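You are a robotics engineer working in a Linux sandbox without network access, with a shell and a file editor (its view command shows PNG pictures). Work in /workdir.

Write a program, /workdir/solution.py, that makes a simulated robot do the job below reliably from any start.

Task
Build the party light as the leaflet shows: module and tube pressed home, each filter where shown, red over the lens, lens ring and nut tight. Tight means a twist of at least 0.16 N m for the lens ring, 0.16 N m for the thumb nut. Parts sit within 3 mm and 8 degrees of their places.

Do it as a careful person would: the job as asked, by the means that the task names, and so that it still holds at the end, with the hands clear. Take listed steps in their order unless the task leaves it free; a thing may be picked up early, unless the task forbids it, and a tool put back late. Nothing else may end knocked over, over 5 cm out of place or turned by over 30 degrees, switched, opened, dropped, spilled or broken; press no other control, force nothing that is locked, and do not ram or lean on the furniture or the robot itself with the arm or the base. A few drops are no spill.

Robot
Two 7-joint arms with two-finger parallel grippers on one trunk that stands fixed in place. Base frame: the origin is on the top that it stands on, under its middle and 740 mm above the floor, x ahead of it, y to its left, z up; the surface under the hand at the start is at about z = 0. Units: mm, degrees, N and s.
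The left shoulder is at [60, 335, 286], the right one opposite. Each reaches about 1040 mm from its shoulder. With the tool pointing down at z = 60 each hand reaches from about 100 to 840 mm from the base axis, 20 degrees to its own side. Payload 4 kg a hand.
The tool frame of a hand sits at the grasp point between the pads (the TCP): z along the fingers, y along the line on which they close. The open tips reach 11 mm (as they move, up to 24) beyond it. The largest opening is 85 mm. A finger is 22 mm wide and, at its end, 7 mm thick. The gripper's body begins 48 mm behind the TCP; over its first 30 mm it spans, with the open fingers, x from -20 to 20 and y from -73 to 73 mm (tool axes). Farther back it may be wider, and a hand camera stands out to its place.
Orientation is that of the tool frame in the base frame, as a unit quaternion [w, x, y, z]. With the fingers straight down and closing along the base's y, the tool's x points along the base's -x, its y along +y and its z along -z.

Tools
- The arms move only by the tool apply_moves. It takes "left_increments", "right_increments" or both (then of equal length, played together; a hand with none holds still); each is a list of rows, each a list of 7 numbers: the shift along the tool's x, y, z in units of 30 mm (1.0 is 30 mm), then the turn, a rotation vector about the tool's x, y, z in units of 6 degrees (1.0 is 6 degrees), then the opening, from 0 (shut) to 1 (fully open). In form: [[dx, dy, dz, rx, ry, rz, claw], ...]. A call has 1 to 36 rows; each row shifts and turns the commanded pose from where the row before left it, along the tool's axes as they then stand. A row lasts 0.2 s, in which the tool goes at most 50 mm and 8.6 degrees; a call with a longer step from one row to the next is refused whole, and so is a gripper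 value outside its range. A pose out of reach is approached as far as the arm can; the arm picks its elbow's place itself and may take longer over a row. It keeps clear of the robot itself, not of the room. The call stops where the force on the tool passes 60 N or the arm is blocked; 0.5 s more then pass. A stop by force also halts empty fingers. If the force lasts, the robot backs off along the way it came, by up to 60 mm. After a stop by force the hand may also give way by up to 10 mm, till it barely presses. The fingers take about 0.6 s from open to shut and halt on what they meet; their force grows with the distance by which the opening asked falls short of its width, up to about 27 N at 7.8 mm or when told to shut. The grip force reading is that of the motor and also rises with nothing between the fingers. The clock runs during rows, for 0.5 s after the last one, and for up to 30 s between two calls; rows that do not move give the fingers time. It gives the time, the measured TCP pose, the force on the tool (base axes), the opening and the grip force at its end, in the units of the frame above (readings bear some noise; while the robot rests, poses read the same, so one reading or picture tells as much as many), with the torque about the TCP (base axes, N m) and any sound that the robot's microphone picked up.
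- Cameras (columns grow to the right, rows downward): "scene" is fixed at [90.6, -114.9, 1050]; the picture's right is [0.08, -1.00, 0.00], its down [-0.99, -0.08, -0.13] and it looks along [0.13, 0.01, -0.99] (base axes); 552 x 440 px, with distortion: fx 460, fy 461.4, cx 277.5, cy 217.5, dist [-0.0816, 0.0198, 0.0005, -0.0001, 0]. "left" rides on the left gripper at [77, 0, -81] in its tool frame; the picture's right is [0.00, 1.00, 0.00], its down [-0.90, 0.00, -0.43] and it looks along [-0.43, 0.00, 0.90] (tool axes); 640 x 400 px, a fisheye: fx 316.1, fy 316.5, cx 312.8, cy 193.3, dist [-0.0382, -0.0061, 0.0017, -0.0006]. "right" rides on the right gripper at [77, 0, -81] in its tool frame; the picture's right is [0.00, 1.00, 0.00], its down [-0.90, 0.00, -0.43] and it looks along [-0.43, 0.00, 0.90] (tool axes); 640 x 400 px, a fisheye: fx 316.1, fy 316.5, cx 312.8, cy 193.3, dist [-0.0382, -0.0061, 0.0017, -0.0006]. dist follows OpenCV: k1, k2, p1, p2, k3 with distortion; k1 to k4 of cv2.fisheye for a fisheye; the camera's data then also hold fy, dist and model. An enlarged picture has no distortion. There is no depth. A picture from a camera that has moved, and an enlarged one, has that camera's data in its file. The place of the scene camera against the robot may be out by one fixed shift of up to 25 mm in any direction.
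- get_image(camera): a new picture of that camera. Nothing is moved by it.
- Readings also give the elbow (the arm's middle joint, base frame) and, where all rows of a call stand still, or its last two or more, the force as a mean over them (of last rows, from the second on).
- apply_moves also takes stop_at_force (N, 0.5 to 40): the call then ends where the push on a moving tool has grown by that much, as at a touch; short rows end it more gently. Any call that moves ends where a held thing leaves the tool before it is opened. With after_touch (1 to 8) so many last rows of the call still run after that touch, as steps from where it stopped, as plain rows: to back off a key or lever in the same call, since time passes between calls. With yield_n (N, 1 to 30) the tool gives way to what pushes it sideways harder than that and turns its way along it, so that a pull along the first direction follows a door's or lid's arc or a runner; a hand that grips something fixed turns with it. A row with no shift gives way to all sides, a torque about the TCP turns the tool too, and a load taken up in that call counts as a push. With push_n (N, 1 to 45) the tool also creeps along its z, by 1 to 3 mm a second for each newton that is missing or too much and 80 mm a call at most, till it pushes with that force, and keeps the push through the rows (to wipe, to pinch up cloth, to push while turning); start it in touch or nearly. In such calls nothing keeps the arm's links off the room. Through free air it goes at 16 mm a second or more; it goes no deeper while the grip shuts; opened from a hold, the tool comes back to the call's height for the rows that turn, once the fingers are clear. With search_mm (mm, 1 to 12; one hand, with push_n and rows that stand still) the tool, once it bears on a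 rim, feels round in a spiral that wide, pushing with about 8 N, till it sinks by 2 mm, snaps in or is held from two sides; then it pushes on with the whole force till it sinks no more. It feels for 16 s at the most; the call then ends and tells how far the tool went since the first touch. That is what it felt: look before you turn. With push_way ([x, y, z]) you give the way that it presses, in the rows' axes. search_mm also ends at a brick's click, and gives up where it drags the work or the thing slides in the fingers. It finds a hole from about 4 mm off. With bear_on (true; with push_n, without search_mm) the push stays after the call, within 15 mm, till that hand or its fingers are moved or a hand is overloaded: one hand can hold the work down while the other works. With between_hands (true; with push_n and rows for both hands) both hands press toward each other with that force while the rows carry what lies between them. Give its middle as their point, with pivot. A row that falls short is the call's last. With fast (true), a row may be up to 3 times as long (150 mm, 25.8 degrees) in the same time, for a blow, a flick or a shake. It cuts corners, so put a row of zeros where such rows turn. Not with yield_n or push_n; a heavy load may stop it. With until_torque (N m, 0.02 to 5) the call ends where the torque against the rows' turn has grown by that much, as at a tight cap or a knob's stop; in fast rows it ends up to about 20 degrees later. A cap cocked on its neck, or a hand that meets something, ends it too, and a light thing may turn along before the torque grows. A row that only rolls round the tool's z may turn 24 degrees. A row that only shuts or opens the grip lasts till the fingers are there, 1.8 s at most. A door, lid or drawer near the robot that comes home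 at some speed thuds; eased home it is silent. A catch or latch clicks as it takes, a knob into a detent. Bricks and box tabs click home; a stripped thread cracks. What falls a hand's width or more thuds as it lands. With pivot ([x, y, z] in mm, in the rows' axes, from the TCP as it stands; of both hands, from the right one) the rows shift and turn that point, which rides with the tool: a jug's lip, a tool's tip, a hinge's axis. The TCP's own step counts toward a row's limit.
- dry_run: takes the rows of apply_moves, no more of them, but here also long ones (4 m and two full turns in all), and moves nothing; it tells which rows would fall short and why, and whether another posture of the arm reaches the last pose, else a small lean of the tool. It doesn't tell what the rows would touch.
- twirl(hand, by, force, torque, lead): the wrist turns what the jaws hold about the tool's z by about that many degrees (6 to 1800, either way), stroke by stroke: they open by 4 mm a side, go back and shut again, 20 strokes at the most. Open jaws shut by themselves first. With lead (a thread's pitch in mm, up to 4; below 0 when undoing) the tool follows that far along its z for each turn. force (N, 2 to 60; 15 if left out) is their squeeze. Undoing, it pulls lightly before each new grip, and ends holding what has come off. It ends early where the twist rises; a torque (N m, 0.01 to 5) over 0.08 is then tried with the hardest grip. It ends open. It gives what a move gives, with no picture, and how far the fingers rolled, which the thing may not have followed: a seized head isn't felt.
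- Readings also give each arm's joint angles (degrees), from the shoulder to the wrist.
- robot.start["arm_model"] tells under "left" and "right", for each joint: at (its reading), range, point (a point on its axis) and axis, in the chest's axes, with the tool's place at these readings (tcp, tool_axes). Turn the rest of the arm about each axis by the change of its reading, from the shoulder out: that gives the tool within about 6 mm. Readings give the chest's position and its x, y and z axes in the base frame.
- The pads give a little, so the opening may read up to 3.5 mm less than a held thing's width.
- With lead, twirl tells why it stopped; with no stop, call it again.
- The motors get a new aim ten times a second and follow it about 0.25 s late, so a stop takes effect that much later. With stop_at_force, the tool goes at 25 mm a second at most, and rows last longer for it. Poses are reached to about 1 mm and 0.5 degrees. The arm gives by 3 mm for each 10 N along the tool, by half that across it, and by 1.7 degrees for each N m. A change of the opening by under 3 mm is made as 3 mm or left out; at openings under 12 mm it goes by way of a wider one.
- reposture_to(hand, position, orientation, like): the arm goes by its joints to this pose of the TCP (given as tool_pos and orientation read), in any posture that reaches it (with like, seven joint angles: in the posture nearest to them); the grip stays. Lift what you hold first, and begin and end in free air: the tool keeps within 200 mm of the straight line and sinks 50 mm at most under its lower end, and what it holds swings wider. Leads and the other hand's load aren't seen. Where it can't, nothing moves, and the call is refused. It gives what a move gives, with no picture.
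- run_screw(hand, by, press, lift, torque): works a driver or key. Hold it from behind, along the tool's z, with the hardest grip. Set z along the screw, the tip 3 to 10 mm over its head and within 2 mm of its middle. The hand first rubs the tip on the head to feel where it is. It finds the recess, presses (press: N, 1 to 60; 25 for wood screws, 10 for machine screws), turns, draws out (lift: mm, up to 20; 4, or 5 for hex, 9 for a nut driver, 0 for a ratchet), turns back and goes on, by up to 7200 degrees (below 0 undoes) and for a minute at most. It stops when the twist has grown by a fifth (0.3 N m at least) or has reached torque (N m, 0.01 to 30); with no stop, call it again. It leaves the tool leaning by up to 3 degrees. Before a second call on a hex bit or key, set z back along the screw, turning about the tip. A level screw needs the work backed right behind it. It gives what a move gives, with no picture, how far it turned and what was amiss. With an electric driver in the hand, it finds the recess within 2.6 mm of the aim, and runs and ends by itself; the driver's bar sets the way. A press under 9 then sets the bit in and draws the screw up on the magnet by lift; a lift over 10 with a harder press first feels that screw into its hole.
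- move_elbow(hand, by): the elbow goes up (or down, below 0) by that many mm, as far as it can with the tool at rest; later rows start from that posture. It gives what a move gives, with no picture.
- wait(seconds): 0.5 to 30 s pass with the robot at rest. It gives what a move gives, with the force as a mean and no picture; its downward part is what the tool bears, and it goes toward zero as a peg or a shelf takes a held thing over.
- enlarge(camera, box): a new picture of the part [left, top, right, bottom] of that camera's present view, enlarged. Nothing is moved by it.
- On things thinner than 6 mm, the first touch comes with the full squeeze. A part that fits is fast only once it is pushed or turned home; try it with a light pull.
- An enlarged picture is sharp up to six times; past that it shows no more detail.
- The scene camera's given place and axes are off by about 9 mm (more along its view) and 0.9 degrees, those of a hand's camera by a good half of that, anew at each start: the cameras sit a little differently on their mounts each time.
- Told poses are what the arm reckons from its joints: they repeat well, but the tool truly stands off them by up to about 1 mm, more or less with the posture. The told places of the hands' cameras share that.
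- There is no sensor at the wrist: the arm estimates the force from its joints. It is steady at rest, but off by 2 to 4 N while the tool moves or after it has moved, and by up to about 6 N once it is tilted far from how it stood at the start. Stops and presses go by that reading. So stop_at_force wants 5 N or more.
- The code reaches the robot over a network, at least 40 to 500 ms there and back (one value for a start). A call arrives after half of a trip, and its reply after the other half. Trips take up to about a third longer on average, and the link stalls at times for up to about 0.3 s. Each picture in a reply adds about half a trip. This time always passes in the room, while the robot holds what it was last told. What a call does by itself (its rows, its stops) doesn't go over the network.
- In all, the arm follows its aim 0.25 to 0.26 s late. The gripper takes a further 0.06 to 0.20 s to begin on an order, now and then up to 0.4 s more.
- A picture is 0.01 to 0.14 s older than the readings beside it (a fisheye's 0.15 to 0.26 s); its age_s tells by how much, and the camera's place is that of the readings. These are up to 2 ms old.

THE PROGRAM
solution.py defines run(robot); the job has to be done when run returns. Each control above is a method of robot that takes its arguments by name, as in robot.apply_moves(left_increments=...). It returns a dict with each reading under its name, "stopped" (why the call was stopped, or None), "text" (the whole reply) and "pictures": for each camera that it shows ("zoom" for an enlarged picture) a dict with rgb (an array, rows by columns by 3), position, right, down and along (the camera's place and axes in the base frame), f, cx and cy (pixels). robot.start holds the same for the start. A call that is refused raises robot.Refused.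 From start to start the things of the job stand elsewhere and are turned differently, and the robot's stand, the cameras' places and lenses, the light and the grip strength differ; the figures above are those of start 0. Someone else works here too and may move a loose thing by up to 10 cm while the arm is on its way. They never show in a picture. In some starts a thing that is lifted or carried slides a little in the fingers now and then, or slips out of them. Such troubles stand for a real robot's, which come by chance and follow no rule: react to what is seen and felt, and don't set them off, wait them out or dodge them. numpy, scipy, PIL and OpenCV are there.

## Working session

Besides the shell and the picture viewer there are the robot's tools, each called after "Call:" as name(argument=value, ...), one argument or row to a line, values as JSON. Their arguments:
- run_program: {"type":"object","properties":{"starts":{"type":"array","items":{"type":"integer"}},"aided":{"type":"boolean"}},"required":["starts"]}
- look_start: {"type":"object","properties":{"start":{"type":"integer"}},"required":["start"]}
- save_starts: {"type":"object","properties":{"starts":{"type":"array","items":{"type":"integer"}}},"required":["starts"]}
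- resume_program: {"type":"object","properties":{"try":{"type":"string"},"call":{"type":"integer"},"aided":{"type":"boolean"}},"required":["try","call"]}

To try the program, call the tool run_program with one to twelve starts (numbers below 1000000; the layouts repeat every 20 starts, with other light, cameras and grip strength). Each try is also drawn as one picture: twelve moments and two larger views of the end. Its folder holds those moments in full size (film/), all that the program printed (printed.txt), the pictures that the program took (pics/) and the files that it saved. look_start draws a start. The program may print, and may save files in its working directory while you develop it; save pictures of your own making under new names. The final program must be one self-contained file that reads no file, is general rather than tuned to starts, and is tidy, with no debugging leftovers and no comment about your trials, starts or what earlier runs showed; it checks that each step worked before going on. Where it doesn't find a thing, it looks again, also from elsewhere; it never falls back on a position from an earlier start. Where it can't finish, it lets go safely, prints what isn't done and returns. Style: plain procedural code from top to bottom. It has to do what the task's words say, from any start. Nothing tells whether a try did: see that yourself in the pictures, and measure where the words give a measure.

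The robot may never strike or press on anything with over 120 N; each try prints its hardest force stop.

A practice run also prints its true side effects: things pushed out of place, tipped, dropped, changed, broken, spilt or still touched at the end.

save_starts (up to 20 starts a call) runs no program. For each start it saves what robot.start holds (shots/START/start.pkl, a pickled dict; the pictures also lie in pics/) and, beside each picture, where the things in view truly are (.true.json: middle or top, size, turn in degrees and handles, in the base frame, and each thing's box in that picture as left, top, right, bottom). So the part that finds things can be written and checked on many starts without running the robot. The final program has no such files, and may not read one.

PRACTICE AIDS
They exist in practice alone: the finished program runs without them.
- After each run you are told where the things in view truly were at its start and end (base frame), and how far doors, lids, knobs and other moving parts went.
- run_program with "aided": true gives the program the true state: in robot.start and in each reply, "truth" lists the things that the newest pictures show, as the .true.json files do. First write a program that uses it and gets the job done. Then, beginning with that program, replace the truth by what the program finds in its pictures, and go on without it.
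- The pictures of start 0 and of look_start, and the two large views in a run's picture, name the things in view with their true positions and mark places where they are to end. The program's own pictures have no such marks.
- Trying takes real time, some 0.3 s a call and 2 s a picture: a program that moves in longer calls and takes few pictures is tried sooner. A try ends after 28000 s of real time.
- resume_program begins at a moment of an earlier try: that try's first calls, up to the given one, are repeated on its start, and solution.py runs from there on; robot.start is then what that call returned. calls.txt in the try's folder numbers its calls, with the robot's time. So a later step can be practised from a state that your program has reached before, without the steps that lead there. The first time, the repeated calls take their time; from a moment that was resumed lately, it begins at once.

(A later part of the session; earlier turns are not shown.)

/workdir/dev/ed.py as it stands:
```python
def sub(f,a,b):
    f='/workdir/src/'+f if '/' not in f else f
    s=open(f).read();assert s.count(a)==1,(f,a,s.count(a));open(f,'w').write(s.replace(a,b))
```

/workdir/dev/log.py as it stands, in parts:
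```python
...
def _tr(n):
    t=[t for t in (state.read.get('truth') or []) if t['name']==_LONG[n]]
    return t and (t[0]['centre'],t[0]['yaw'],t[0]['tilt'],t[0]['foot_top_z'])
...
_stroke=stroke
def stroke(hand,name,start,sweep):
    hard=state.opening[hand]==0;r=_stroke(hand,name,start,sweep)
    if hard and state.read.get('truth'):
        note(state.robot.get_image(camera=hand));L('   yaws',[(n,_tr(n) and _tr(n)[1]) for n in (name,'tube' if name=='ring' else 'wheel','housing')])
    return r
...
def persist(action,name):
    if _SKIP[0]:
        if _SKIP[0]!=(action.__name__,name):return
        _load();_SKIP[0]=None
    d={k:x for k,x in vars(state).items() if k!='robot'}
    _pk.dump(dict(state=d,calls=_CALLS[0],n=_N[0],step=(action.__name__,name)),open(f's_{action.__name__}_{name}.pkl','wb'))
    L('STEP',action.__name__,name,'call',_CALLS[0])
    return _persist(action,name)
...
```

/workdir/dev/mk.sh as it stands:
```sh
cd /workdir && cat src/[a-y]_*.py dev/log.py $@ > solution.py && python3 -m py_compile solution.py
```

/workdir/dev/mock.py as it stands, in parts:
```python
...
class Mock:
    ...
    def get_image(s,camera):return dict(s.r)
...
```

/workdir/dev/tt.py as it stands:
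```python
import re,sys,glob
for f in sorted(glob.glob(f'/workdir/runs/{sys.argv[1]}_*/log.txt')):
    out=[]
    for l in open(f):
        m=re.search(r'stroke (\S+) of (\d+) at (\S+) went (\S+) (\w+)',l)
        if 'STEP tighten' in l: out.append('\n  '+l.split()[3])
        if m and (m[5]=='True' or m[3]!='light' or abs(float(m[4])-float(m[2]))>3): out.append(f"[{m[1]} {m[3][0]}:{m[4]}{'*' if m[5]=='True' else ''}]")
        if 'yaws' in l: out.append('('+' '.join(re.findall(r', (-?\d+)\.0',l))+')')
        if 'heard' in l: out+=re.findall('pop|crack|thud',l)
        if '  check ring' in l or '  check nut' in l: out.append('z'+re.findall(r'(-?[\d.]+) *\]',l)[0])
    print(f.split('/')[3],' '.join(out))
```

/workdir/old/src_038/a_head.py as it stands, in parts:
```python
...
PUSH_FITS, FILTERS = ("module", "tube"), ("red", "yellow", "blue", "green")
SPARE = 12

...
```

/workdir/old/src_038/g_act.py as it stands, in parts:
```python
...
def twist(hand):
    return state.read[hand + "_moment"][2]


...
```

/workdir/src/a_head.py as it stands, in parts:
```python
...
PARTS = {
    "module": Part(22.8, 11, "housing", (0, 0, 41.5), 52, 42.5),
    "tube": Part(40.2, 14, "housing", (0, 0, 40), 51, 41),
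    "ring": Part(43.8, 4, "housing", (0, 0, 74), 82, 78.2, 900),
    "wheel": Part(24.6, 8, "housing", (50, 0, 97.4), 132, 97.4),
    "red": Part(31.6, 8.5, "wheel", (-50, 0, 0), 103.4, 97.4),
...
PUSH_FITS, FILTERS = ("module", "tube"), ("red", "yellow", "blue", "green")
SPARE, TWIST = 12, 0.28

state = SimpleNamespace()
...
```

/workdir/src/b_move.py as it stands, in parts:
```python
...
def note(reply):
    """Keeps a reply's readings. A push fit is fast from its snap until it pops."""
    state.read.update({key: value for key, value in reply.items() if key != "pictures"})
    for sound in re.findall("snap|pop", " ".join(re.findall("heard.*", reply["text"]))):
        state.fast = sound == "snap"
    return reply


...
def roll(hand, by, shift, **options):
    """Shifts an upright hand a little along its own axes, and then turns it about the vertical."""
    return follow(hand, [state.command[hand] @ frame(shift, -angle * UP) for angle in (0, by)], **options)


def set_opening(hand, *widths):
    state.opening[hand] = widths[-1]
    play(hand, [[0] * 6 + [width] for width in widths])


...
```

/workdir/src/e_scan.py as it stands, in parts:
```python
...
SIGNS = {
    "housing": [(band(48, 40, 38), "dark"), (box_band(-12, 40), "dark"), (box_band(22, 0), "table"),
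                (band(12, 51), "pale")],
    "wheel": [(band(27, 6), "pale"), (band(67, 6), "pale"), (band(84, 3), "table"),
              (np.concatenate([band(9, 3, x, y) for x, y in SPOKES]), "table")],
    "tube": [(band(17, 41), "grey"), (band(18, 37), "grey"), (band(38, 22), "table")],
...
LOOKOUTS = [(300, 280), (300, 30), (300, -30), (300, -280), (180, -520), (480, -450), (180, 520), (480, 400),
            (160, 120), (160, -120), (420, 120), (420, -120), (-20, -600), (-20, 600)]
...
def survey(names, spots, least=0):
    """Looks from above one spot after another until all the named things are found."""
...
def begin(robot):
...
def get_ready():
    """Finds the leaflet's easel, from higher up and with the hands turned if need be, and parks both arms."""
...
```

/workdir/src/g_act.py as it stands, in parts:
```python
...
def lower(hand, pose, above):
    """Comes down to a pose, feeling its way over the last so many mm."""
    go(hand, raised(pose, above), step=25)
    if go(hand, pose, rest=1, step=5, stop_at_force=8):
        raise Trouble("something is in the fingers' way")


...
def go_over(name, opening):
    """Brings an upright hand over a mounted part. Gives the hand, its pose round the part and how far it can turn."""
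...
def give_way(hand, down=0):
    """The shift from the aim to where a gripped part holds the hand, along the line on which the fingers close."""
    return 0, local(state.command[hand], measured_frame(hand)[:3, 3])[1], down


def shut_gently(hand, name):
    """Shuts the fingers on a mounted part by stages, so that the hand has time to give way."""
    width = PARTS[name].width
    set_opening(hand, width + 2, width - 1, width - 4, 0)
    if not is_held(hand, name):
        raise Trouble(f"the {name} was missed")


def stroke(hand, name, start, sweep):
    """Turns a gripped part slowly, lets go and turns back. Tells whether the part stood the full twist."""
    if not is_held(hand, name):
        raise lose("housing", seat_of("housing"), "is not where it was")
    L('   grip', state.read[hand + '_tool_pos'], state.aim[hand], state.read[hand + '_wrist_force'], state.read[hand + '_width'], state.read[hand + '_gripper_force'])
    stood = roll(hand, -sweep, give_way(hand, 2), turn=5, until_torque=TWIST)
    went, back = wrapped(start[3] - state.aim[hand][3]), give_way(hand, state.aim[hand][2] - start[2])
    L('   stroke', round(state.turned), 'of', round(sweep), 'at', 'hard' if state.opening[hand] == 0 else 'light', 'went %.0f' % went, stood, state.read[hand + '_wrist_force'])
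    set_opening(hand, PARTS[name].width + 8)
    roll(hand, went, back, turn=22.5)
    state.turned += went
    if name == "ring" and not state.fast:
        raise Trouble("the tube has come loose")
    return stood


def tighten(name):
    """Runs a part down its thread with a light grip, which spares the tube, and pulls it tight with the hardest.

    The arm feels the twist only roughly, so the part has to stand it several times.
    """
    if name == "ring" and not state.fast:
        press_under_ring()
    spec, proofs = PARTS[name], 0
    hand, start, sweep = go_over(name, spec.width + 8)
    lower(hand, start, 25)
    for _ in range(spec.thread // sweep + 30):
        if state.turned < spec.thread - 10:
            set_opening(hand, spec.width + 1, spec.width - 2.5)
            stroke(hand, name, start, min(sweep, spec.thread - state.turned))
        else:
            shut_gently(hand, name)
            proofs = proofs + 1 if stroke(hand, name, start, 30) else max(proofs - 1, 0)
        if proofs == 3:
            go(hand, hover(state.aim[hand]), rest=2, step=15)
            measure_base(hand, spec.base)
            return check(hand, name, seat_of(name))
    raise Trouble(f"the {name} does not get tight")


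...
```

Call:
run_program(
  starts=[29,10,1,3,6,8,13,14,17,18,19,7],
  aided=true,
)

```text
start 29: the program ran to its end; ended at 1017 s after 425 calls; force stops 0; side effects: none; picture: runs/046_start29/film.png
truly, at the start (base frame, mm): party light housing middle [230.0, -15.0, 66.0], turned -94.0 degrees; filter wheel middle [346.0, -285.0, 12.0], turned -81.0 degrees; red filter middle [150.0, -274.0, 9.0], turned 25.0 degrees; green filter middle [396.0, 34.0, 9.0], turned -62.0 degrees; blue filter middle [184.0, -205.0, 9.0], turned 103.0 degrees; yellow filter middle [161.0, -403.0, 9.0], turned -84.0 degrees; led module middle [304.0, 217.0, 12.0], turned 10.0 degrees; lens tube middle [364.0, -33.0, 21.0], turned -135.0 degrees; lens ring middle [54.0, 138.0, 8.0], turned 4.0 degrees; thumb nut middle [249.0, 207.0, 8.0], turned -17.0 degrees; leaflet middle [553.0, -73.0, 133.0], turned -90.0 degrees; pitch knob middle [355.0, -450.0, 9.0], turned -90.0 degrees; volume knob middle [385.0, -490.0, 9.0], turned -90.0 degrees; lamp holder block middle [195.0, 120.0, 8.0], turned -90.0 degrees; idler wheel middle [390.0, -550.0, 8.0], turned -90.0 degrees; platter middle [253.0, -535.0, 20.0], turned -90.0 degrees
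truly, at the end (base frame, mm): party light housing middle [230.0, -15.0, 66.0], turned -94.0 degrees; filter wheel middle [229.0, -27.0, 109.0], turned -94.0 degrees; red filter middle [233.0, 22.0, 106.0], turned 94.0 degrees; green filter middle [179.0, -23.0, 106.0], turned 114.0 degrees; blue filter middle [226.0, -76.0, 106.0], turned 8.0 degrees; yellow filter middle [279.0, -31.0, 106.0], turned 52.0 degrees; led module middle [233.0, 23.0, 55.0], turned -25.0 degrees; lens tube middle [233.0, 23.0, 61.0], turned 175.0 degrees; lens ring middle [233.0, 23.0, 82.0], turned 153.0 degrees; thumb nut middle [229.0, -27.0, 129.0], turned 69.0 degrees; platter middle [253.0, -535.0, 20.0], turned -90.0 degrees; turntable plinth middle [270.0, -790.0, 29.0], turned -90.0 degrees
Setback: the right arm stopped: stopped in row 5 (right hand): the held thing left the tool; the commanded pose is now the measured one
done ['module', 'tube', 'ring', 'wheel', 'red', 'yellow', 'blue', 'green', 'nut']

start 10: the program ran to its end; ended at 1094 s after 457 calls; force stops 0; side effects: none; picture: runs/046_start10/film.png
truly, at the start (base frame, mm): party light housing middle [234.0, -196.0, 66.0], turned 74.0 degrees; filter wheel middle [327.0, -432.0, 12.0], turned -97.0 degrees; red filter middle [188.0, -428.0, 9.0], turned -114.0 degrees; green filter middle [395.0, 147.0, 9.0], turned -136.0 degrees; blue filter middle [87.0, -188.0, 9.0], turned -170.0 degrees; yellow filter middle [4.0, -449.0, 9.0], turned -58.0 degrees; led module middle [108.0, 80.0, 12.0], turned 93.0 degrees; lens tube middle [229.0, 168.0, 21.0], turned 152.0 degrees; lens ring middle [404.0, -14.0, 8.0], turned -132.0 degrees; thumb nut middle [281.0, -47.0, 8.0],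 turned 95.0 degrees; leaflet middle [565.0, -104.0, 133.0], turned -90.0 degrees; volume knob middle [385.0, -590.0, 9.0], turned -90.0 degrees; pitch knob middle [355.0, -550.0, 9.0], turned -90.0 degrees; idler wheel middle [390.0, -650.0, 8.0], turned -90.0 degrees; motor pulley middle [380.0, -710.0, 8.0], turned -90.0 degrees; platter middle [253.0, -635.0, 20.0], turned -90.0 degrees
truly, at the end (base frame, mm): party light housing middle [234.0, -196.0, 66.0], turned 74.0 degrees; filter wheel middle [237.0, -185.0, 109.0], turned 73.0 degrees; red filter middle [223.0, -232.0, 106.0], turned -131.0 degrees; green filter middle [285.0, -199.0, 106.0], turned -155.0 degrees; blue filter middle [252.0, -137.0, 106.0], turned -158.0 degrees; yellow filter middle [189.0, -170.0, 106.0], turned 117.0 degrees; thumb nut middle [237.0, -185.0, 129.0], turned -29.0 degrees; platter middle [253.0, -635.0, 20.0], turned -90.0 degrees
Setback: the module was missed
done ['module', 'tube', 'ring', 'wheel', 'red', 'yellow', 'blue', 'green', 'nut']

start 1: the program ran to its end; ended at 948 s after 386 calls; force stops 0; side effects: none; picture: runs/046_start1/film.png
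truly, at the start (base frame, mm): party light housing middle [264.0, 35.0, 66.0], turned -5.0 degrees; filter wheel middle [387.0, -151.0, 12.0], turned -101.0 degrees; red filter middle [184.0, -321.0, 9.0], turned -81.0 degrees; green filter middle [399.0, 153.0, 9.0], turned 71.0 degrees; blue filter middle [173.0, -136.0, 9.0], turned 126.0 degrees; yellow filter middle [255.0, -149.0, 9.0], turned -130.0 degrees; led module middle [240.0, -70.0, 12.0], turned 75.0 degrees; lens tube middle [394.0, 78.0, 21.0], turned 109.0 degrees; lens ring middle [416.0, 307.0, 8.0], turned 87.0 degrees; thumb nut middle [334.0, 173.0, 8.0], turned -101.0 degrees; leaflet middle [600.0, 22.0, 133.0], turned -88.0 degrees; lamp holder block middle [245.0, 170.0, 8.0], turned -90.0 degrees; pitch knob middle [405.0, -400.0, 9.0], turned -90.0 degrees; volume knob middle [435.0, -440.0, 9.0], turned -90.0 degrees
truly, at the end (base frame, mm): party light housing middle [264.0, 35.0, 66.0], turned -5.0 degrees; filter wheel middle [276.0, 33.0, 109.0], turned -94.0 degrees; red filter middle [226.0, 37.0, 106.0], turned 54.0 degrees; green filter middle [273.0, -16.0, 106.0], turned -18.0 degrees; blue filter middle [326.0, 30.0, 106.0], turned 122.0 degrees; yellow filter middle [280.0, 84.0, 106.0], turned -44.0 degrees; lens tube middle [226.0, 38.0, 61.0], turned -148.0 degrees; thumb nut middle [276.0, 34.0, 129.0], turned 65.0 degrees; turntable plinth middle [320.0, -740.0, 29.0], turned -90.0 degrees; platter middle [303.0, -485.0, 20.0], turned -90.0 degrees
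done ['module', 'tube', 'ring', 'wheel', 'red', 'yellow', 'blue', 'green', 'nut']

start 3: the program ran to its end; ended at 864 s after 405 calls; force stops 0; side effects: none; picture: runs/046_start3/film.png
truly, at the start (base frame, mm): party light housing middle [386.0, 161.0, 66.0], turned -13.0 degrees; filter wheel middle [414.0, -161.0, 12.0], turned -135.0 degrees; red filter middle [154.0, -241.0, 9.0], turned -24.0 degrees; green filter middle [356.0, 279.0, 9.0], turned 48.0 degrees; blue filter middle [248.0, 15.0, 9.0], turned -103.0 degrees; yellow filter middle [219.0, 131.0, 9.0], turned 174.0 degrees; led module middle [451.0, 395.0, 12.0], turned -64.0 degrees; lens tube middle [314.0, 392.0, 21.0], turned 149.0 degrees; lens ring middle [427.0, 314.0, 8.0], turned -143.0 degrees; thumb nut middle [216.0, 201.0, 8.0], turned -120.0 degrees; leaflet middle [609.0, 179.0, 133.0], turned -89.0 degrees; lamp holder block middle [245.0, 270.0, 8.0], turned -90.0 degrees; pitch knob middle [405.0, -300.0, 9.0], turned -90.0 degrees; volume knob middle [435.0, -340.0, 9.0], turned -90.0 degrees
truly, at the end (base frame, mm): party light housing middle [386.0, 161.0, 66.0], turned -13.0 degrees; filter wheel middle [398.0, 159.0, 109.0], turned -13.0 degrees; red filter middle [349.0, 169.0, 106.0], turned 163.0 degrees; green filter middle [387.0, 110.0, 106.0], turned 66.0 degrees; blue filter middle [447.0, 148.0, 106.0], turned -116.0 degrees; yellow filter middle [409.0, 208.0, 106.0], turned -159.0 degrees; led module middle [349.0, 170.0, 55.0], turned -93.0 degrees; lens tube middle [349.0, 170.0, 61.0], turned 27.0 degrees; lens ring middle [349.0, 170.0, 82.0], turned -143.0 degrees; thumb nut middle [398.0, 159.0, 129.0], turned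 30.0 degrees; turntable plinth middle [320.0, -640.0, 29.0], turned -90.0 degrees
done ['module', 'tube', 'ring', 'wheel', 'red', 'yellow', 'blue', 'green', 'nut']

start 6: the program ran to its end; ended at 932 s after 414 calls; force stops 0; side effects: none; picture: runs/046_start6/film.png
truly, at the start (base frame, mm): party light housing middle [197.0, 32.0, 66.0], turned -7.0 degrees; filter wheel middle [372.0, -267.0, 12.0], turned 87.0 degrees; red filter middle [143.0, -260.0, 9.0], turned 121.0 degrees; green filter middle [63.0, 146.0, 9.0], turned 105.0 degrees; blue filter middle [276.0, -99.0, 9.0], turned -149.0 degrees; yellow filter middle [394.0, -6.0, 9.0], turned -109.0 degrees; led module middle [324.0, 173.0, 12.0], turned -36.0 degrees; lens tube middle [306.0, 270.0, 21.0], turned -110.0 degrees; lens ring middle [423.0, 91.0, 8.0], turned -113.0 degrees; thumb nut middle [333.0, -29.0, 8.0], turned 59.0 degrees; leaflet middle [603.0, 66.0, 133.0], turned -94.0 degrees; pitch knob middle [405.0, -400.0, 9.0], turned -90.0 degrees; lamp holder block middle [245.0, 170.0, 8.0], turned -90.0 degrees; volume knob middle [435.0, -440.0, 9.0], turned -90.0 degrees; platter middle [303.0, -485.0, 20.0], turned -90.0 degrees; idler wheel middle [440.0, -500.0, 8.0], turned -90.0 degrees
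truly, at the end (base frame, mm): party light housing middle [197.0, 32.0, 66.0], turned -7.0 degrees; filter wheel middle [209.0, 31.0, 109.0], turned -96.0 degrees; red filter middle [159.0, 37.0, 106.0], turned -104.0 degrees; green filter middle [204.0, -19.0, 106.0], turned -93.0 degrees; blue filter middle [259.0, 25.0, 106.0], turned -42.0 degrees; yellow filter middle [215.0, 81.0, 106.0], turned -26.0 degrees; led module middle [159.0, 37.0, 55.0], turned -86.0 degrees; lens tube middle [159.0, 37.0, 61.0], turned -38.0 degrees; lens ring middle [159.0, 37.0, 82.0], turned -129.0 degrees; thumb nut middle [209.0, 31.0, 129.0], turned -137.0 degrees; turntable plinth middle [320.0, -740.0, 29.0], turned -90.0 degrees; platter middle [303.0, -485.0, 20.0], turned -90.0 degrees
Setback: the red was missed
done ['module', 'tube', 'ring', 'wheel', 'red', 'yellow', 'blue', 'green', 'nut']

start 8: the program ran to its end; ended at 1054 s after 467 calls; force stops 0; side effects: none; picture: runs/046_start8/film.png
truly, at the start (base frame, mm): party light housing middle [285.0, -77.0, 66.0], turned 14.0 degrees; filter wheel middle [375.0, -393.0, 12.0], turned -89.0 degrees; red filter middle [149.0, -302.0, 9.0], turned 136.0 degrees; green filter middle [266.0, 119.0, 9.0], turned -119.0 degrees; blue filter middle [131.0, -29.0, 9.0], turned 116.0 degrees; yellow filter middle [218.0, -227.0, 9.0], turned 60.0 degrees; led module middle [121.0, 36.0, 12.0], turned -145.0 degrees; lens tube middle [120.0, -159.0, 21.0], turned -42.0 degrees; lens ring middle [262.0, 185.0, 8.0], turned 101.0 degrees; thumb nut middle [207.0, 142.0, 8.0], turned -87.0 degrees; leaflet middle [553.0, -59.0, 133.0], turned -95.0 degrees; pitch knob middle [355.0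, -500.0, 9.0], turned -90.0 degrees; volume knob middle [385.0, -540.0, 9.0], turned -90.0 degrees; idler wheel middle [390.0, -600.0, 8.0], turned -90.0 degrees; lamp holder block middle [195.0, 70.0, 8.0], turned -90.0 degrees; platter middle [253.0, -585.0, 20.0], turned -90.0 degrees
truly, at the end (base frame, mm): party light housing middle [285.0, -77.0, 66.0], turned 14.0 degrees; filter wheel middle [296.0, -74.0, 109.0], turned 104.0 degrees; red filter middle [248.0, -87.0, 106.0], turned -50.0 degrees; green filter middle [309.0, -123.0, 106.0], turned 165.0 degrees; blue filter middle [345.0, -62.0, 106.0], turned -20.0 degrees; yellow filter middle [285.0, -26.0, 106.0], turned 5.0 degrees; led module middle [248.0, -86.0, 55.0], turned 97.0 degrees; lens tube middle [248.0, -86.0, 61.0], turned 108.0 degrees; lens ring middle [248.0, -86.0, 82.0], turned 103.0 degrees; thumb nut middle [296.0, -74.0, 129.0], turned 108.0 degrees; platter middle [253.0, -585.0, 20.0], turned -90.0 degrees; turntable plinth middle [270.0, -840.0, 29.0], turned -90.0 degrees
done ['module', 'tube', 'ring', 'wheel', 'red', 'yellow', 'blue', 'green', 'nut']

start 13: the program ran to its end; ended at 895 s after 392 calls; force stops 0; side effects: none; picture: runs/046_start13/film.png
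truly, at the start (base frame, mm): party light housing middle [277.0, -82.0, 66.0], turned 91.0 degrees; filter wheel middle [311.0, -266.0, 12.0], turned 90.0 degrees; red filter middle [430.0, -10.0, 9.0], turned 152.0 degrees; green filter middle [374.0, 34.0, 9.0], turned 166.0 degrees; blue filter middle [153.0, -31.0, 9.0], turned -26.0 degrees; yellow filter middle [133.0, -279.0, 9.0], turned 27.0 degrees; led module middle [273.0, 224.0, 12.0], turned -66.0 degrees; lens tube middle [291.0, 88.0, 21.0], turned -139.0 degrees; lens ring middle [90.0, 202.0, 8.0], turned 98.0 degrees; thumb nut middle [354.0, 182.0, 8.0], turned 30.0 degrees; leaflet middle [570.0, -58.0, 133.0], turned -91.0 degrees; lamp holder block middle [195.0, 70.0, 8.0], turned -90.0 degrees
truly, at the end (base frame, mm): party light housing middle [277.0, -82.0, 66.0], turned 90.0 degrees; filter wheel middle [277.0, -70.0, 109.0], turned 90.0 degrees; red filter middle [278.0, -120.0, 106.0], turned 43.0 degrees; green filter middle [328.0, -70.0, 106.0], turned 167.0 degrees; blue filter middle [277.0, -21.0, 106.0], turned -146.0 degrees; yellow filter middle [227.0, -71.0, 106.0], turned 178.0 degrees; thumb nut middle [277.0, -70.0, 129.0], turned -54.0 degrees; platter middle [253.0, -585.0, 20.0], turned -90.0 degrees; turntable plinth middle [270.0, -840.0, 29.0], turned -90.0 degrees
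done ['module', 'tube', 'ring', 'wheel', 'red', 'yellow', 'blue', 'green', 'nut']

start 14: the program ran to its end; ended at 1133 s after 503 calls; force stops 0; side effects: none; picture: runs/046_start14/film.png
truly, at the start (base frame, mm): party light housing middle [283.0, -100.0, 66.0], turned -164.0 degrees; filter wheel middle [395.0, -270.0, 12.0], turned -90.0 degrees; red filter middle [318.0, 84.0, 9.0], turned 101.0 degrees; green filter middle [399.0, 174.0, 9.0], turned -164.0 degrees; blue filter middle [430.0, 11.0, 9.0], turned 22.0 degrees; yellow filter middle [409.0, -417.0, 9.0], turned 10.0 degrees; led module middle [115.0, -25.0, 12.0], turned -128.0 degrees; lens tube middle [95.0, -115.0, 21.0], turned 62.0 degrees; lens ring middle [217.0, 162.0, 8.0], turned 79.0 degrees; thumb nut middle [241.0, 289.0, 8.0], turned 44.0 degrees; leaflet middle [592.0, -73.0, 133.0], turned -90.0 degrees; lamp holder block middle [245.0, 70.0, 8.0], turned -90.0 degrees; pitch knob middle [405.0, -500.0, 9.0], turned -90.0 degrees; volume knob middle [435.0, -540.0, 9.0], turned -90.0 degrees
truly, at the end (base frame, mm): party light housing middle [283.0, -100.0, 66.0], turned -164.0 degrees; filter wheel middle [271.0, -103.0, 109.0], turned 17.0 degrees; red filter middle [319.0, -89.0, 106.0], turned 118.0 degrees; green filter middle [257.0, -56.0, 106.0], turned -80.0 degrees; blue filter middle [223.0, -118.0, 106.0], turned -153.0 degrees; yellow filter middle [285.0, -152.0, 106.0], turned -63.0 degrees; led module middle [319.0, -89.0, 55.0], turned 13.0 degrees; lens tube middle [319.0, -89.0, 61.0], turned -131.0 degrees; lens ring middle [319.0, -89.0, 82.0], turned -99.0 degrees; thumb nut middle [271.0, -103.0, 129.0], turned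 60.0 degrees; platter middle [303.0, -585.0, 20.0], turned -90.0 degrees
Setback: the left arm stopped: stopped in row 4 (left hand): the held thing left the tool; the commanded pose is now the measured one
Setback: the ring was missed
Setback: the right arm stopped: stopped in row 6 (right hand): the held thing left the tool; the commanded pose is now the measured one
done ['module', 'tube', 'ring', 'wheel', 'red', 'yellow', 'blue', 'green', 'nut']

start 17: the program ran to its end; ended at 930 s after 408 calls; force stops 0; side effects: none; picture: runs/046_start17/film.png
truly, at the start (base frame, mm): party light housing middle [413.0, 28.0, 66.0], turned 83.0 degrees; filter wheel middle [398.0, -276.0, 12.0], turned -114.0 degrees; red filter middle [95.0, -106.0, 9.0], turned -36.0 degrees; green filter middle [139.0, 168.0, 9.0], turned 95.0 degrees; blue filter middle [209.0, 63.0, 9.0], turned 107.0 degrees; yellow filter middle [285.0, -86.0, 9.0], turned -61.0 degrees; led module middle [168.0, -49.0, 12.0], turned 10.0 degrees; lens tube middle [294.0, 257.0, 21.0], turned -22.0 degrees; lens ring middle [282.0, 92.0, 8.0], turned -117.0 degrees; thumb nut middle [420.0, 333.0, 8.0], turned 25.0 degrees; leaflet middle [613.0, -6.0, 133.0], turned -91.0 degrees; lamp holder block middle [245.0, 170.0, 8.0], turned -90.0 degrees; pitch knob middle [405.0, -400.0, 9.0], turned -90.0 degrees; volume knob middle [435.0, -440.0, 9.0], turned -90.0 degrees
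truly, at the end (base frame, mm): party light housing middle [413.0, 28.0, 66.0], turned 83.0 degrees; filter wheel middle [415.0, 40.0, 109.0], turned -97.0 degrees; red filter middle [408.0, -10.0, 106.0], turned 177.0 degrees; green filter middle [464.0, 33.0, 106.0], turned 89.0 degrees; blue filter middle [421.0, 89.0, 106.0], turned -171.0 degrees; yellow filter middle [365.0, 46.0, 106.0], turned 112.0 degrees; lens tube middle [408.0, -10.0, 61.0], turned 143.0 degrees; lens ring middle [408.0, -10.0, 82.0], turned -38.0 degrees; thumb nut middle [415.0, 40.0, 129.0], turned -71.0 degrees; turntable plinth middle [320.0, -740.0, 29.0], turned -90.0 degrees; platter middle [303.0, -485.0, 20.0], turned -90.0 degrees
Setback: the module was missed
done ['module', 'tube', 'ring', 'wheel', 'red', 'yellow', 'blue', 'green', 'nut']

start 18: the program ran to its end; ended at 958 s after 407 calls; force stops 0; side effects: none; picture: runs/046_start18/film.png
truly, at the start (base frame, mm): party light housing middle [328.0, -21.0, 66.0], turned -174.0 degrees; filter wheel middle [381.0, -210.0, 12.0], turned 108.0 degrees; red filter middle [188.0, -138.0, 9.0], turned 174.0 degrees; green filter middle [434.0, 93.0, 9.0], turned 65.0 degrees; blue filter middle [256.0, -236.0, 9.0], turned 99.0 degrees; yellow filter middle [187.0, -244.0, 9.0], turned 113.0 degrees; led module middle [232.0, 239.0, 12.0], turned -178.0 degrees; lens tube middle [465.0, 253.0, 21.0], turned -126.0 degrees; lens ring middle [305.0, 302.0, 8.0], turned -176.0 degrees; thumb nut middle [168.0, 65.0, 8.0], turned 105.0 degrees; leaflet middle [614.0, -1.0, 133.0], turned -91.0 degrees; lamp holder block middle [245.0, 170.0, 8.0], turned -90.0 degrees; pitch knob middle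 [405.0, -400.0, 9.0], turned -90.0 degrees; volume knob middle [435.0, -440.0, 9.0], turned -90.0 degrees
truly, at the end (base frame, mm): party light housing middle [328.0, -21.0, 66.0], turned -174.0 degrees; filter wheel middle [316.0, -22.0, 109.0], turned 6.0 degrees; red filter middle [366.0, -17.0, 106.0], turned 176.0 degrees; green filter middle [311.0, 27.0, 106.0], turned 158.0 degrees; blue filter middle [266.0, -28.0, 106.0], turned -75.0 degrees; yellow filter middle [321.0, -72.0, 106.0], turned 27.0 degrees; led module middle [366.0, -17.0, 55.0], turned -34.0 degrees; lens tube middle [365.0, -18.0, 61.0], turned -124.0 degrees; lens ring middle [365.0, -18.0, 82.0], turned 8.0 degrees; thumb nut middle [316.0, -23.0, 129.0], turned 102.0 degrees; turntable plinth middle [320.0, -740.0, 29.0], turned -90.0 degrees; platter middle [303.0, -485.0, 20.0], turned -90.0 degrees
done ['module', 'tube', 'ring', 'wheel', 'red', 'yellow', 'blue', 'green', 'nut']

start 19: the program ran to its end; ended at 947 s after 414 calls; force stops 0; side effects: none; picture: runs/046_start19/film.png
truly, at the start (base frame, mm): party light housing middle [215.0, 38.0, 66.0], turned -5.0 degrees; filter wheel middle [403.0, -169.0, 12.0], turned 77.0 degrees; red filter middle [401.0, 0.0, 9.0], turned -53.0 degrees; green filter middle [178.0, 150.0, 9.0], turned 65.0 degrees; blue filter middle [263.0, -167.0, 9.0], turned 170.0 degrees; yellow filter middle [257.0, -242.0, 9.0], turned 24.0 degrees; led module middle [157.0, -91.0, 12.0], turned -72.0 degrees; lens tube middle [249.0, 358.0, 21.0], turned -105.0 degrees; lens ring middle [347.0, 130.0, 8.0], turned -36.0 degrees; thumb nut middle [360.0, 264.0, 8.0], turned 123.0 degrees; leaflet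 middle [608.0, -50.0, 133.0], turned -90.0 degrees; lamp holder block middle [245.0, 170.0, 8.0], turned -90.0 degrees; pitch knob middle [405.0, -400.0, 9.0], turned -90.0 degrees; volume knob middle [435.0, -440.0, 9.0], turned -90.0 degrees
truly, at the end (base frame, mm): party light housing middle [215.0, 38.0, 66.0], turned -4.0 degrees; filter wheel middle [227.0, 37.0, 109.0], turned -4.0 degrees; red filter middle [176.0, 41.0, 106.0], turned 122.0 degrees; green filter middle [223.0, -13.0, 106.0], turned -100.0 degrees; blue filter middle [276.0, 33.0, 106.0], turned 166.0 degrees; yellow filter middle [230.0, 87.0, 106.0], turned 109.0 degrees; led module middle [177.0, 40.0, 55.0], turned -105.0 degrees; lens tube middle [177.0, 41.0, 61.0], turned 124.0 degrees; lens ring middle [177.0, 41.0, 82.0], turned -41.0 degrees; thumb nut middle [227.0, 37.0, 129.0], turned -61.0 degrees; turntable plinth middle [320.0, -740.0, 29.0], turned -90.0 degrees; platter middle [303.0, -485.0, 20.0], turned -90.0 degrees
done ['module', 'tube', 'ring', 'wheel', 'red', 'yellow', 'blue', 'green', 'nut']

start 7: the program ran to its end; ended at 849 s after 401 calls; force stops 0; side effects: none; picture: runs/046_start7/film.png
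truly, at the start (base frame, mm): party light housing middle [268.0, -124.0, 66.0], turned 173.0 degrees; filter wheel middle [269.0, -292.0, 12.0], turned -174.0 degrees; red filter middle [109.0, -179.0, 9.0], turned 155.0 degrees; green filter middle [417.0, -108.0, 9.0], turned 158.0 degrees; blue filter middle [294.0, 47.0, 9.0], turned -80.0 degrees; yellow filter middle [25.0, -161.0, 9.0], turned 132.0 degrees; led module middle [401.0, 203.0, 12.0], turned -60.0 degrees; lens tube middle [330.0, 306.0, 21.0], turned -112.0 degrees; lens ring middle [211.0, 22.0, 8.0], turned -95.0 degrees; thumb nut middle [275.0, 234.0, 8.0], turned -126.0 degrees; leaflet middle [565.0, 48.0, 133.0], turned -90.0 degrees; lamp holder block middle [195.0, 170.0, 8.0], turned -90.0 degrees; pitch knob middle [355.0, -400.0, 9.0], turned -90.0 degrees; volume knob middle [385.0, -440.0, 9.0], turned -90.0 degrees
truly, at the end (base frame, mm): party light housing middle [269.0, -124.0, 66.0], turned 173.0 degrees; filter wheel middle [257.0, -123.0, 109.0], turned -97.0 degrees; red filter middle [306.0, -129.0, 106.0], turned 19.0 degrees; green filter middle [263.0, -74.0, 106.0], turned -120.0 degrees; blue filter middle [207.0, -116.0, 106.0], turned 94.0 degrees; yellow filter middle [251.0, -172.0, 106.0], turned -108.0 degrees; led module middle [306.0, -129.0, 55.0], turned 55.0 degrees; lens tube middle [306.0, -129.0, 61.0], turned -132.0 degrees; lens ring middle [306.0, -129.0, 82.0], turned 68.0 degrees; thumb nut middle [257.0, -123.0, 129.0], turned -130.0 degrees; turntable plinth middle [270.0, -740.0, 29.0], turned -90.0 degrees; platter middle [253.0, -485.0, 20.0], turned -90.0 degrees
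done ['module', 'tube', 'ring', 'wheel', 'red', 'yellow', 'blue', 'green', 'nut']
```

```bash
cd /workdir; python3 dev/tt.py 046
```

```text
046_start1 z-1. 
  ring [840 l:59*] [899 h:4*] (86 -147 -5) [903 h:4*] (81 -147 -5) [907 h:2*] (79 -148 -5) z0.5 z1.3 
  nut [2160 h:30] (76 -94 -5) [2190 h:11*] (66 -94 -5) [2201 h:13*] (65 -94 -5) [2213 h:15*] (65 -94 -5) z0.4
046_start10 z0.4 
  ring [840 l:57*] [897 h:10*] (-76 79 74) [906 h:11*] (-88 75 74) [918 h:3*] (-89 73 74) z0.6 z1.1 
  nut [2160 h:23*] (-20 73 74) [2183 h:4*] (-26 73 74) [2187 h:2*] (-29 73 74) z0.3
046_start13 z-0.7 
  ring pop [900 h:30] (-69 151 91) [930 h:3*] (-72 151 91) [933 h:2*] (-75 151 91) [936 h:3*] (-77 150 91) z0.2 z1.9 
  nut [2160 h:12*] (-51 90 90) [2172 h:12*] (-51 90 90) [2184 h:14*] (-54 90 90) z0.4
046_start14 thud pop z0.2 
  ring [840 l:52*] pop [892 h:30] (-79 -124 -164) [922 h:16*] (-96 -129 -164) [938 h:3*] (-99 -130 -164) [941 h:2*] (-99 -131 -164) z0.9 z0.9 
  nut [680 l:115*] [1815 l:152*] [2160 h:6*] (66 17 -164) [2166 h:8*] (60 17 -164) [2174 h:7*] (60 17 -164) z0.3
046_start17 z-0.8 
  ring [900 h:3*] (-33 144 83) [903 h:2*] (-35 144 83) [905 h:3*] (-38 143 83) z0.3 z0.4 
  nut [2160 h:22*] (-69 -97 83) [2182 h:3*] (-71 -97 83) [2185 h:1*] (-71 -97 83) z0.4
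046_start18 pop z0. 
  ring [360 l:120*] [840 l:50*] [900 h:9*] (12 -124 -174) [909 h:2*] (11 -124 -174) [911 h:3*] (8 -124 -174) z0.8 z1.4 
  nut [510 l:52*] [562 l:157*] [1059 l:88*] [1657 l:93*] [2160 h:9*] (111 6 -174) [2169 h:19*] (100 6 -174) [2188 h:2*] (102 6 -174) z1.
046_start19 z-1. 
  ring [900 h:8*] (-36 126 -4) [908 h:3*] (-39 125 -4) [912 h:2*] (-41 124 -4) z0.2 z1.6 
  nut [2040 l:119*] [2159 h:30] (-46 -4 -4) [2189 h:8*] (-53 -4 -4) [2196 h:10*] (-55 -4 -4) [2206 h:18*] (-61 -4 -4) z1.
046_start29 z-0.4 
  ring [840 l:58*] [898 h:20*] (157 179 -94) [919 h:5*] (156 177 -94) [923 h:6*] (153 175 -94) z0.2 z1.9 
  nut [340 l:46*] [2160 h:30] (103 -94 -94) [2190 h:26*] (80 -94 -94) [2216 h:5*] (71 -94 -94) [2220 h:8*] (69 -94 -94) z-0.
046_start3 z-1.2 
  ring [900 h:12*] (-138 30 -13) [912 h:4*] (-141 29 -13) [916 h:5*] (-143 27 -13) z-0. z1. 
  nut [0 l:16*] [2056 l:95*] [2151 h:13*] (24 -13 -13) [2164 h:7*] (26 -13 -13) [2171 h:5*] (30 -13 -13) z-0.
046_start6 z-1. 
  ring [840 l:60*] [900 h:3*] (-120 -34 -7) [903 h:5*] (-124 -35 -7) [908 h:6*] (-129 -38 -7) z-0.5 z2. 
  nut [2160 h:16*] (-133 -96 -7) [2176 h:10*] (-137 -96 -7) [2186 h:10*] (-137 -96 -7) z0.1
046_start7 z-0.6 
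  ring [840 l:49*] [900 h:2*] (82 -125 173) [902 h:16*] (68 -131 173) [918 h:3*] (68 -132 173) z0.3 z1. 
  nut [170 l:123*] [463 l:95*] [558 l:100*] [658 l:76*] [1074 l:67*] [1651 l:25*] [1845 l:64*] [2160 h:15*] (-123 -97 173) [2175 h:3*] (-126 -97 173) [2178 h:1*] (-130 -97 173) z2.1
046_start8 pop z-0.3 
  ring [720 l:11*] [851 l:30*] [882 l:9*] [891 h:30] (105 112 14) [921 h:1*] (107 111 14) [921 h:2*] (105 110 14) [923 h:4*] (104 108 14) z0.4 z0.7 
  nut [170 l:14*] [354 l:8*] [532 l:110*] [642 l:36*] [678 l:135*] [1833 l:16*] [2160 h:8*] (128 104 14) [2168 h:30] (114 104 14) [2198 h:2*] (112 104 14) [2200 h:8*] (107 104 14) [2208 h:7*] (108 104 14) z2.2
```

```bash
cd /workdir; cp -r src old/src_046; cat > dev/x6.py <<'EOF'
def _yaw(h,n):
    note(state.robot.get_image(camera=h));return '/'.join(f"{_tr(k)[1]:.0f}" if _tr(k) else '?' for k in (n,'wheel','housing'))
def _mz(h,k=3):
    z=[note(state.robot.wait(seconds=2))[h+'_moment'][2] for _ in range(k)];return z
def run(robot):
    begin(robot);get_ready();survey(list(SIGNS),LOOKOUTS,least=3)
    for n in ('wheel','nut'):
        persist(mount,n);state.things.pop(n,None);state.mounted.append(n)
    n='nut';spec=PARTS[n];h,start,sweep=go_over(n,spec.width+8);lower(h,start,25);print('sweep',sweep)
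    while state.turned<2110:
        set_opening(h,spec.width+1,spec.width-2.5);_stroke(h,n,start,min(sweep,2120-state.turned))
    print('open',_yaw(h,n),_mz(h,8),[note(state.robot.wait(seconds=10))[h+'_moment'][2] for _ in range(3)])
    shut_gently(h,n);print('shut',_yaw(h,n),_mz(h),state.read[h+'_width'],state.read[h+'_gripper_force'])
    roll(h,0,give_way(h,1))
    for k in range(22):
        roll(h,-5,(0,0,0));print(5*k+5,_yaw(h,n),np.round(np.mean(_mz(h,5)),2),state.read[h+'_width'])
    set_opening(h,spec.width+8);print('open',_yaw(h,n),np.round(np.mean(_mz(h,8)),2))
    for k in range(10):
        shut_gently(h,n);a=_yaw(h,n);m=np.round(np.mean(_mz(h,5)),2);w=state.read[h+'_width']
        set_opening(h,spec.width+8);print('back',4*k,a,m,w,'open',_yaw(h,n),np.round(np.mean(_mz(h,5)),2));roll(h,4,(0,0,0))
EOF
sh dev/mk.sh dev/x6.py
```

```text
(no output)
```

Call:
run_program(
  starts=[3,1],
  aided=true,
)

```text
start 3: the program ran to its end; ended at 1130 s after 521 calls; force stops 0; side effects: none; picture: runs/047_start3/film.png
truly, at the start (base frame, mm): party light housing middle [386.0, 161.0, 66.0], turned -13.0 degrees; filter wheel middle [414.0, -161.0, 12.0], turned -135.0 degrees; red filter middle [154.0, -241.0, 9.0], turned -24.0 degrees; green filter middle [356.0, 279.0, 9.0], turned 48.0 degrees; blue filter middle [248.0, 15.0, 9.0], turned -103.0 degrees; yellow filter middle [219.0, 131.0, 9.0], turned 174.0 degrees; led module middle [451.0, 395.0, 12.0], turned -64.0 degrees; lens tube middle [314.0, 392.0, 21.0], turned 149.0 degrees; lens ring middle [427.0, 314.0, 8.0], turned -143.0 degrees; thumb nut middle [216.0, 201.0, 8.0], turned -120.0 degrees; leaflet middle [609.0, 179.0, 133.0], turned -89.0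 degrees; lamp holder block middle [245.0, 270.0, 8.0], turned -90.0 degrees; pitch knob middle [405.0, -300.0, 9.0], turned -90.0 degrees; volume knob middle [435.0, -340.0, 9.0], turned -90.0 degrees
truly, at the end (base frame, mm): party light housing middle [386.0, 161.0, 66.0], turned -13.0 degrees; filter wheel middle [398.0, 158.0, 109.0], turned 167.0 degrees; red filter middle [154.0, -241.0, 9.0], turned -24.0 degrees; green filter middle [356.0, 279.0, 9.0], turned 48.0 degrees; blue filter middle [248.0, 15.0, 9.0], turned -103.0 degrees; yellow filter middle [219.0, 131.0, 9.0], turned 174.0 degrees; led module middle [451.0, 395.0, 12.0], turned -64.0 degrees; lens tube middle [314.0, 392.0, 21.0], turned 149.0 degrees; lens ring middle [427.0, 314.0, 8.0], turned -143.0 degrees; thumb nut middle [398.0, 158.0, 129.0], turned 27.0 degrees; leaflet middle [609.0, 179.0, 133.0], turned -89.0 degrees; lamp holder block middle [245.0, 270.0, 8.0], turned -90.0 degrees
sweep 170
open 77/168/-13 [0.01, 0.01, 0.01, 0.02, 0.01, 0.01, 0.01, 0.01] [0.01, 0.01, 0.01]
shut 77/168/-13 [0.01, 0.01, 0.01] 28.8 33.1
5 72/168/-13 0.1 28.8
10 67/168/-13 -0.01 28.8
15 62/168/-13 -0.03 28.8
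20 56/168/-13 0.08 28.8
25 52/168/-13 0.07 28.8
30 47/168/-13 0.21 28.8
35 42/168/-13 0.32 28.8
40 37/168/-13 0.38 28.8
45 32/168/-13 0.22 28.8
50 27/168/-13 0.26 28.8
55 27/168/-13 0.25 28.8
60 27/168/-13 -0.02 28.8
65 27/168/-13 0.04 28.3
70 27/168/-13 0.17 27.9
75 27/168/-13 0.29 28.3
80 27/168/-13 0.19 28.8
85 27/168/-13 0.24 28.8
90 27/168/-13 0.19 28.8
95 27/168/-13 -0.08 28.3
100 27/168/-13 0.14 27.9
105 27/167/-13 0.45 28.3
110 27/167/-13 0.46 28.8
open 27/167/-13 0.17
back 0 27/167/-13 0.18 28.8 open 27/167/-13 0.17
back 4 27/167/-13 0.04 28.3 open 27/167/-13 0.02
back 8 27/167/-13 0.04 27.9 open 27/167/-13 -0.02
back 12 27/167/-13 -0.09 27.9 open 27/167/-13 -0.05
back 16 27/167/-13 0.08 28.3 open 27/167/-13 0.11
back 20 27/167/-13 -0.05 28.8 open 27/167/-13 -0.06
back 24 27/167/-13 0.0 28.8 open 27/167/-13 0.0
back 28 27/167/-13 0.04 28.8 open 27/167/-13 0.03
back 32 27/167/-13 0.07 28.8 open 27/167/-13 0.05
back 36 27/167/-13 0.11 28.3 open 27/167/-13 0.08

start 1: the program ran to its end; ended at 1216 s after 477 calls; force stops 0; side effects: none; picture: runs/047_start1/film.png
truly, at the start (base frame, mm): party light housing middle [264.0, 35.0, 66.0], turned -5.0 degrees; filter wheel middle [387.0, -151.0, 12.0], turned -101.0 degrees; red filter middle [184.0, -321.0, 9.0], turned -81.0 degrees; green filter middle [399.0, 153.0, 9.0], turned 71.0 degrees; blue filter middle [173.0, -136.0, 9.0], turned 126.0 degrees; yellow filter middle [255.0, -149.0, 9.0], turned -130.0 degrees; led module middle [240.0, -70.0, 12.0], turned 75.0 degrees; lens tube middle [394.0, 78.0, 21.0], turned 109.0 degrees; lens ring middle [416.0, 307.0, 8.0], turned 87.0 degrees; thumb nut middle [334.0, 173.0, 8.0], turned -101.0 degrees; leaflet middle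 [600.0, 22.0, 133.0], turned -88.0 degrees; lamp holder block middle [245.0, 170.0, 8.0], turned -90.0 degrees; pitch knob middle [405.0, -400.0, 9.0], turned -90.0 degrees; volume knob middle [435.0, -440.0, 9.0], turned -90.0 degrees
truly, at the end (base frame, mm): party light housing middle [264.0, 35.0, 66.0], turned -5.0 degrees; filter wheel middle [276.0, 34.0, 109.0], turned -5.0 degrees; red filter middle [184.0, -321.0, 9.0], turned -81.0 degrees; green filter middle [399.0, 153.0, 9.0], turned 71.0 degrees; blue filter middle [173.0, -136.0, 9.0], turned 126.0 degrees; yellow filter middle [255.0, -149.0, 9.0], turned -130.0 degrees; led module middle [240.0, -70.0, 12.0], turned 75.0 degrees; lens tube middle [394.0, 78.0, 21.0], turned 109.0 degrees; lens ring middle [416.0, 307.0, 8.0], turned 87.0 degrees; thumb nut middle [276.0, 34.0, 129.0], turned 64.0 degrees; lamp holder block middle [245.0, 170.0, 8.0], turned -90.0 degrees; leaflet middle [600.0, 22.0, 133.0], turned -88.0 degrees
sweep 170
open 128/-5/-5 [-0.26, -0.25, -0.25, -0.24, -0.24, -0.25, -0.24, -0.25] [-0.23, -0.28, -0.26]
shut 128/-5/-5 [-0.25, -0.25, -0.24] 28.8 27.1
5 124/-5/-5 -0.16 28.8
10 119/-5/-5 0.15 28.8
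15 114/-5/-5 0.01 28.4
20 109/-5/-5 -0.0 28.4
25 104/-5/-5 -0.11 28.4
30 99/-5/-5 0.05 28.4
35 94/-5/-5 -0.08 28.4
40 89/-5/-5 0.09 28.4
45 88/-5/-5 -0.13 28.0
50 84/-5/-5 -0.1 28.0
55 79/-5/-5 0.13 28.0
60 75/-5/-5 -0.02 28.0
65 71/-5/-5 0.05 28.0
70 67/-5/-5 0.25 28.0
75 64/-5/-5 0.22 28.4
80 64/-5/-5 0.07 28.8
85 64/-5/-5 -0.06 28.8
90 64/-5/-5 0.06 28.8
95 64/-5/-5 -0.04 28.4
100 64/-5/-5 -0.07 28.0
105 64/-5/-5 0.2 28.4
110 64/-5/-5 0.13 28.8
open 64/-5/-5 -0.02
back 0 64/-5/-5 -0.0 28.8 open 64/-5/-5 -0.06
back 4 64/-5/-5 0.11 28.4 open 64/-5/-5 -0.01
back 8 64/-5/-5 -0.01 28.0 open 64/-5/-5 -0.02
back 12 64/-5/-5 -0.26 28.4 open 64/-5/-5 -0.12
back 16 64/-5/-5 -0.08 28.8 open 64/-5/-5 -0.09
back 20 64/-5/-5 -0.02 28.8 open 64/-5/-5 -0.05
back 24 64/-5/-5 0.06 28.8 open 64/-5/-5 0.05
back 28 64/-5/-5 0.01 28.8 open 64/-5/-5 0.02
back 32 64/-5/-5 0.06 28.8 open 64/-5/-5 0.05
back 36 64/-5/-5 0.17 28.4 open 64/-5/-5 0.02
```

```bash
cd /workdir; cat > /tmp/e.py <<'EOF'
exec(open('/workdir/dev/ed.py').read())
sub('g_act.py','''def stroke(hand, name, start, sweep):
    """Turns a gripped part slowly, lets go and turns back. Tells whether the part stood the full twist."""''','''def stroke(hand, name, start, sweep, torque=0.8):
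    """Turns a gripped part slowly, lets go and turns back. Tells whether the twist grew by that torque."""''')
sub('g_act.py','until_torque=TWIST','until_torque=torque')
sub('g_act.py','''    The arm feels the twist only roughly, so the part has to stand it several times.
''','''    The arm feels the twist only roughly, so the part has to stand it several times. A stop by torque may
    let the part turn back a little, so the last stroke goes on until the fingers slip.
''')
sub('g_act.py','stroke(hand, name, start, 30) else','stroke(hand, name, start, 30, 0.28) else')
sub('g_act.py','''        if proofs == 3:
''','''        if proofs == 3:
            shut_gently(hand, name)
            stroke(hand, name, start, 40)
''')
sub('a_head.py','SPARE, TWIST = 12, 0.28','SPARE = 12')
sub('/workdir/dev/log.py','''def stroke(hand,name,start,sweep):
    hard=state.opening[hand]==0;r=_stroke(hand,name,start,sweep)''','''def stroke(hand,name,*a):
    hard=state.opening[hand]==0;r=_stroke(hand,name,*a)''')
EOF
python3 /tmp/e.py; sh dev/mk.sh
```

```text
(no output)
```

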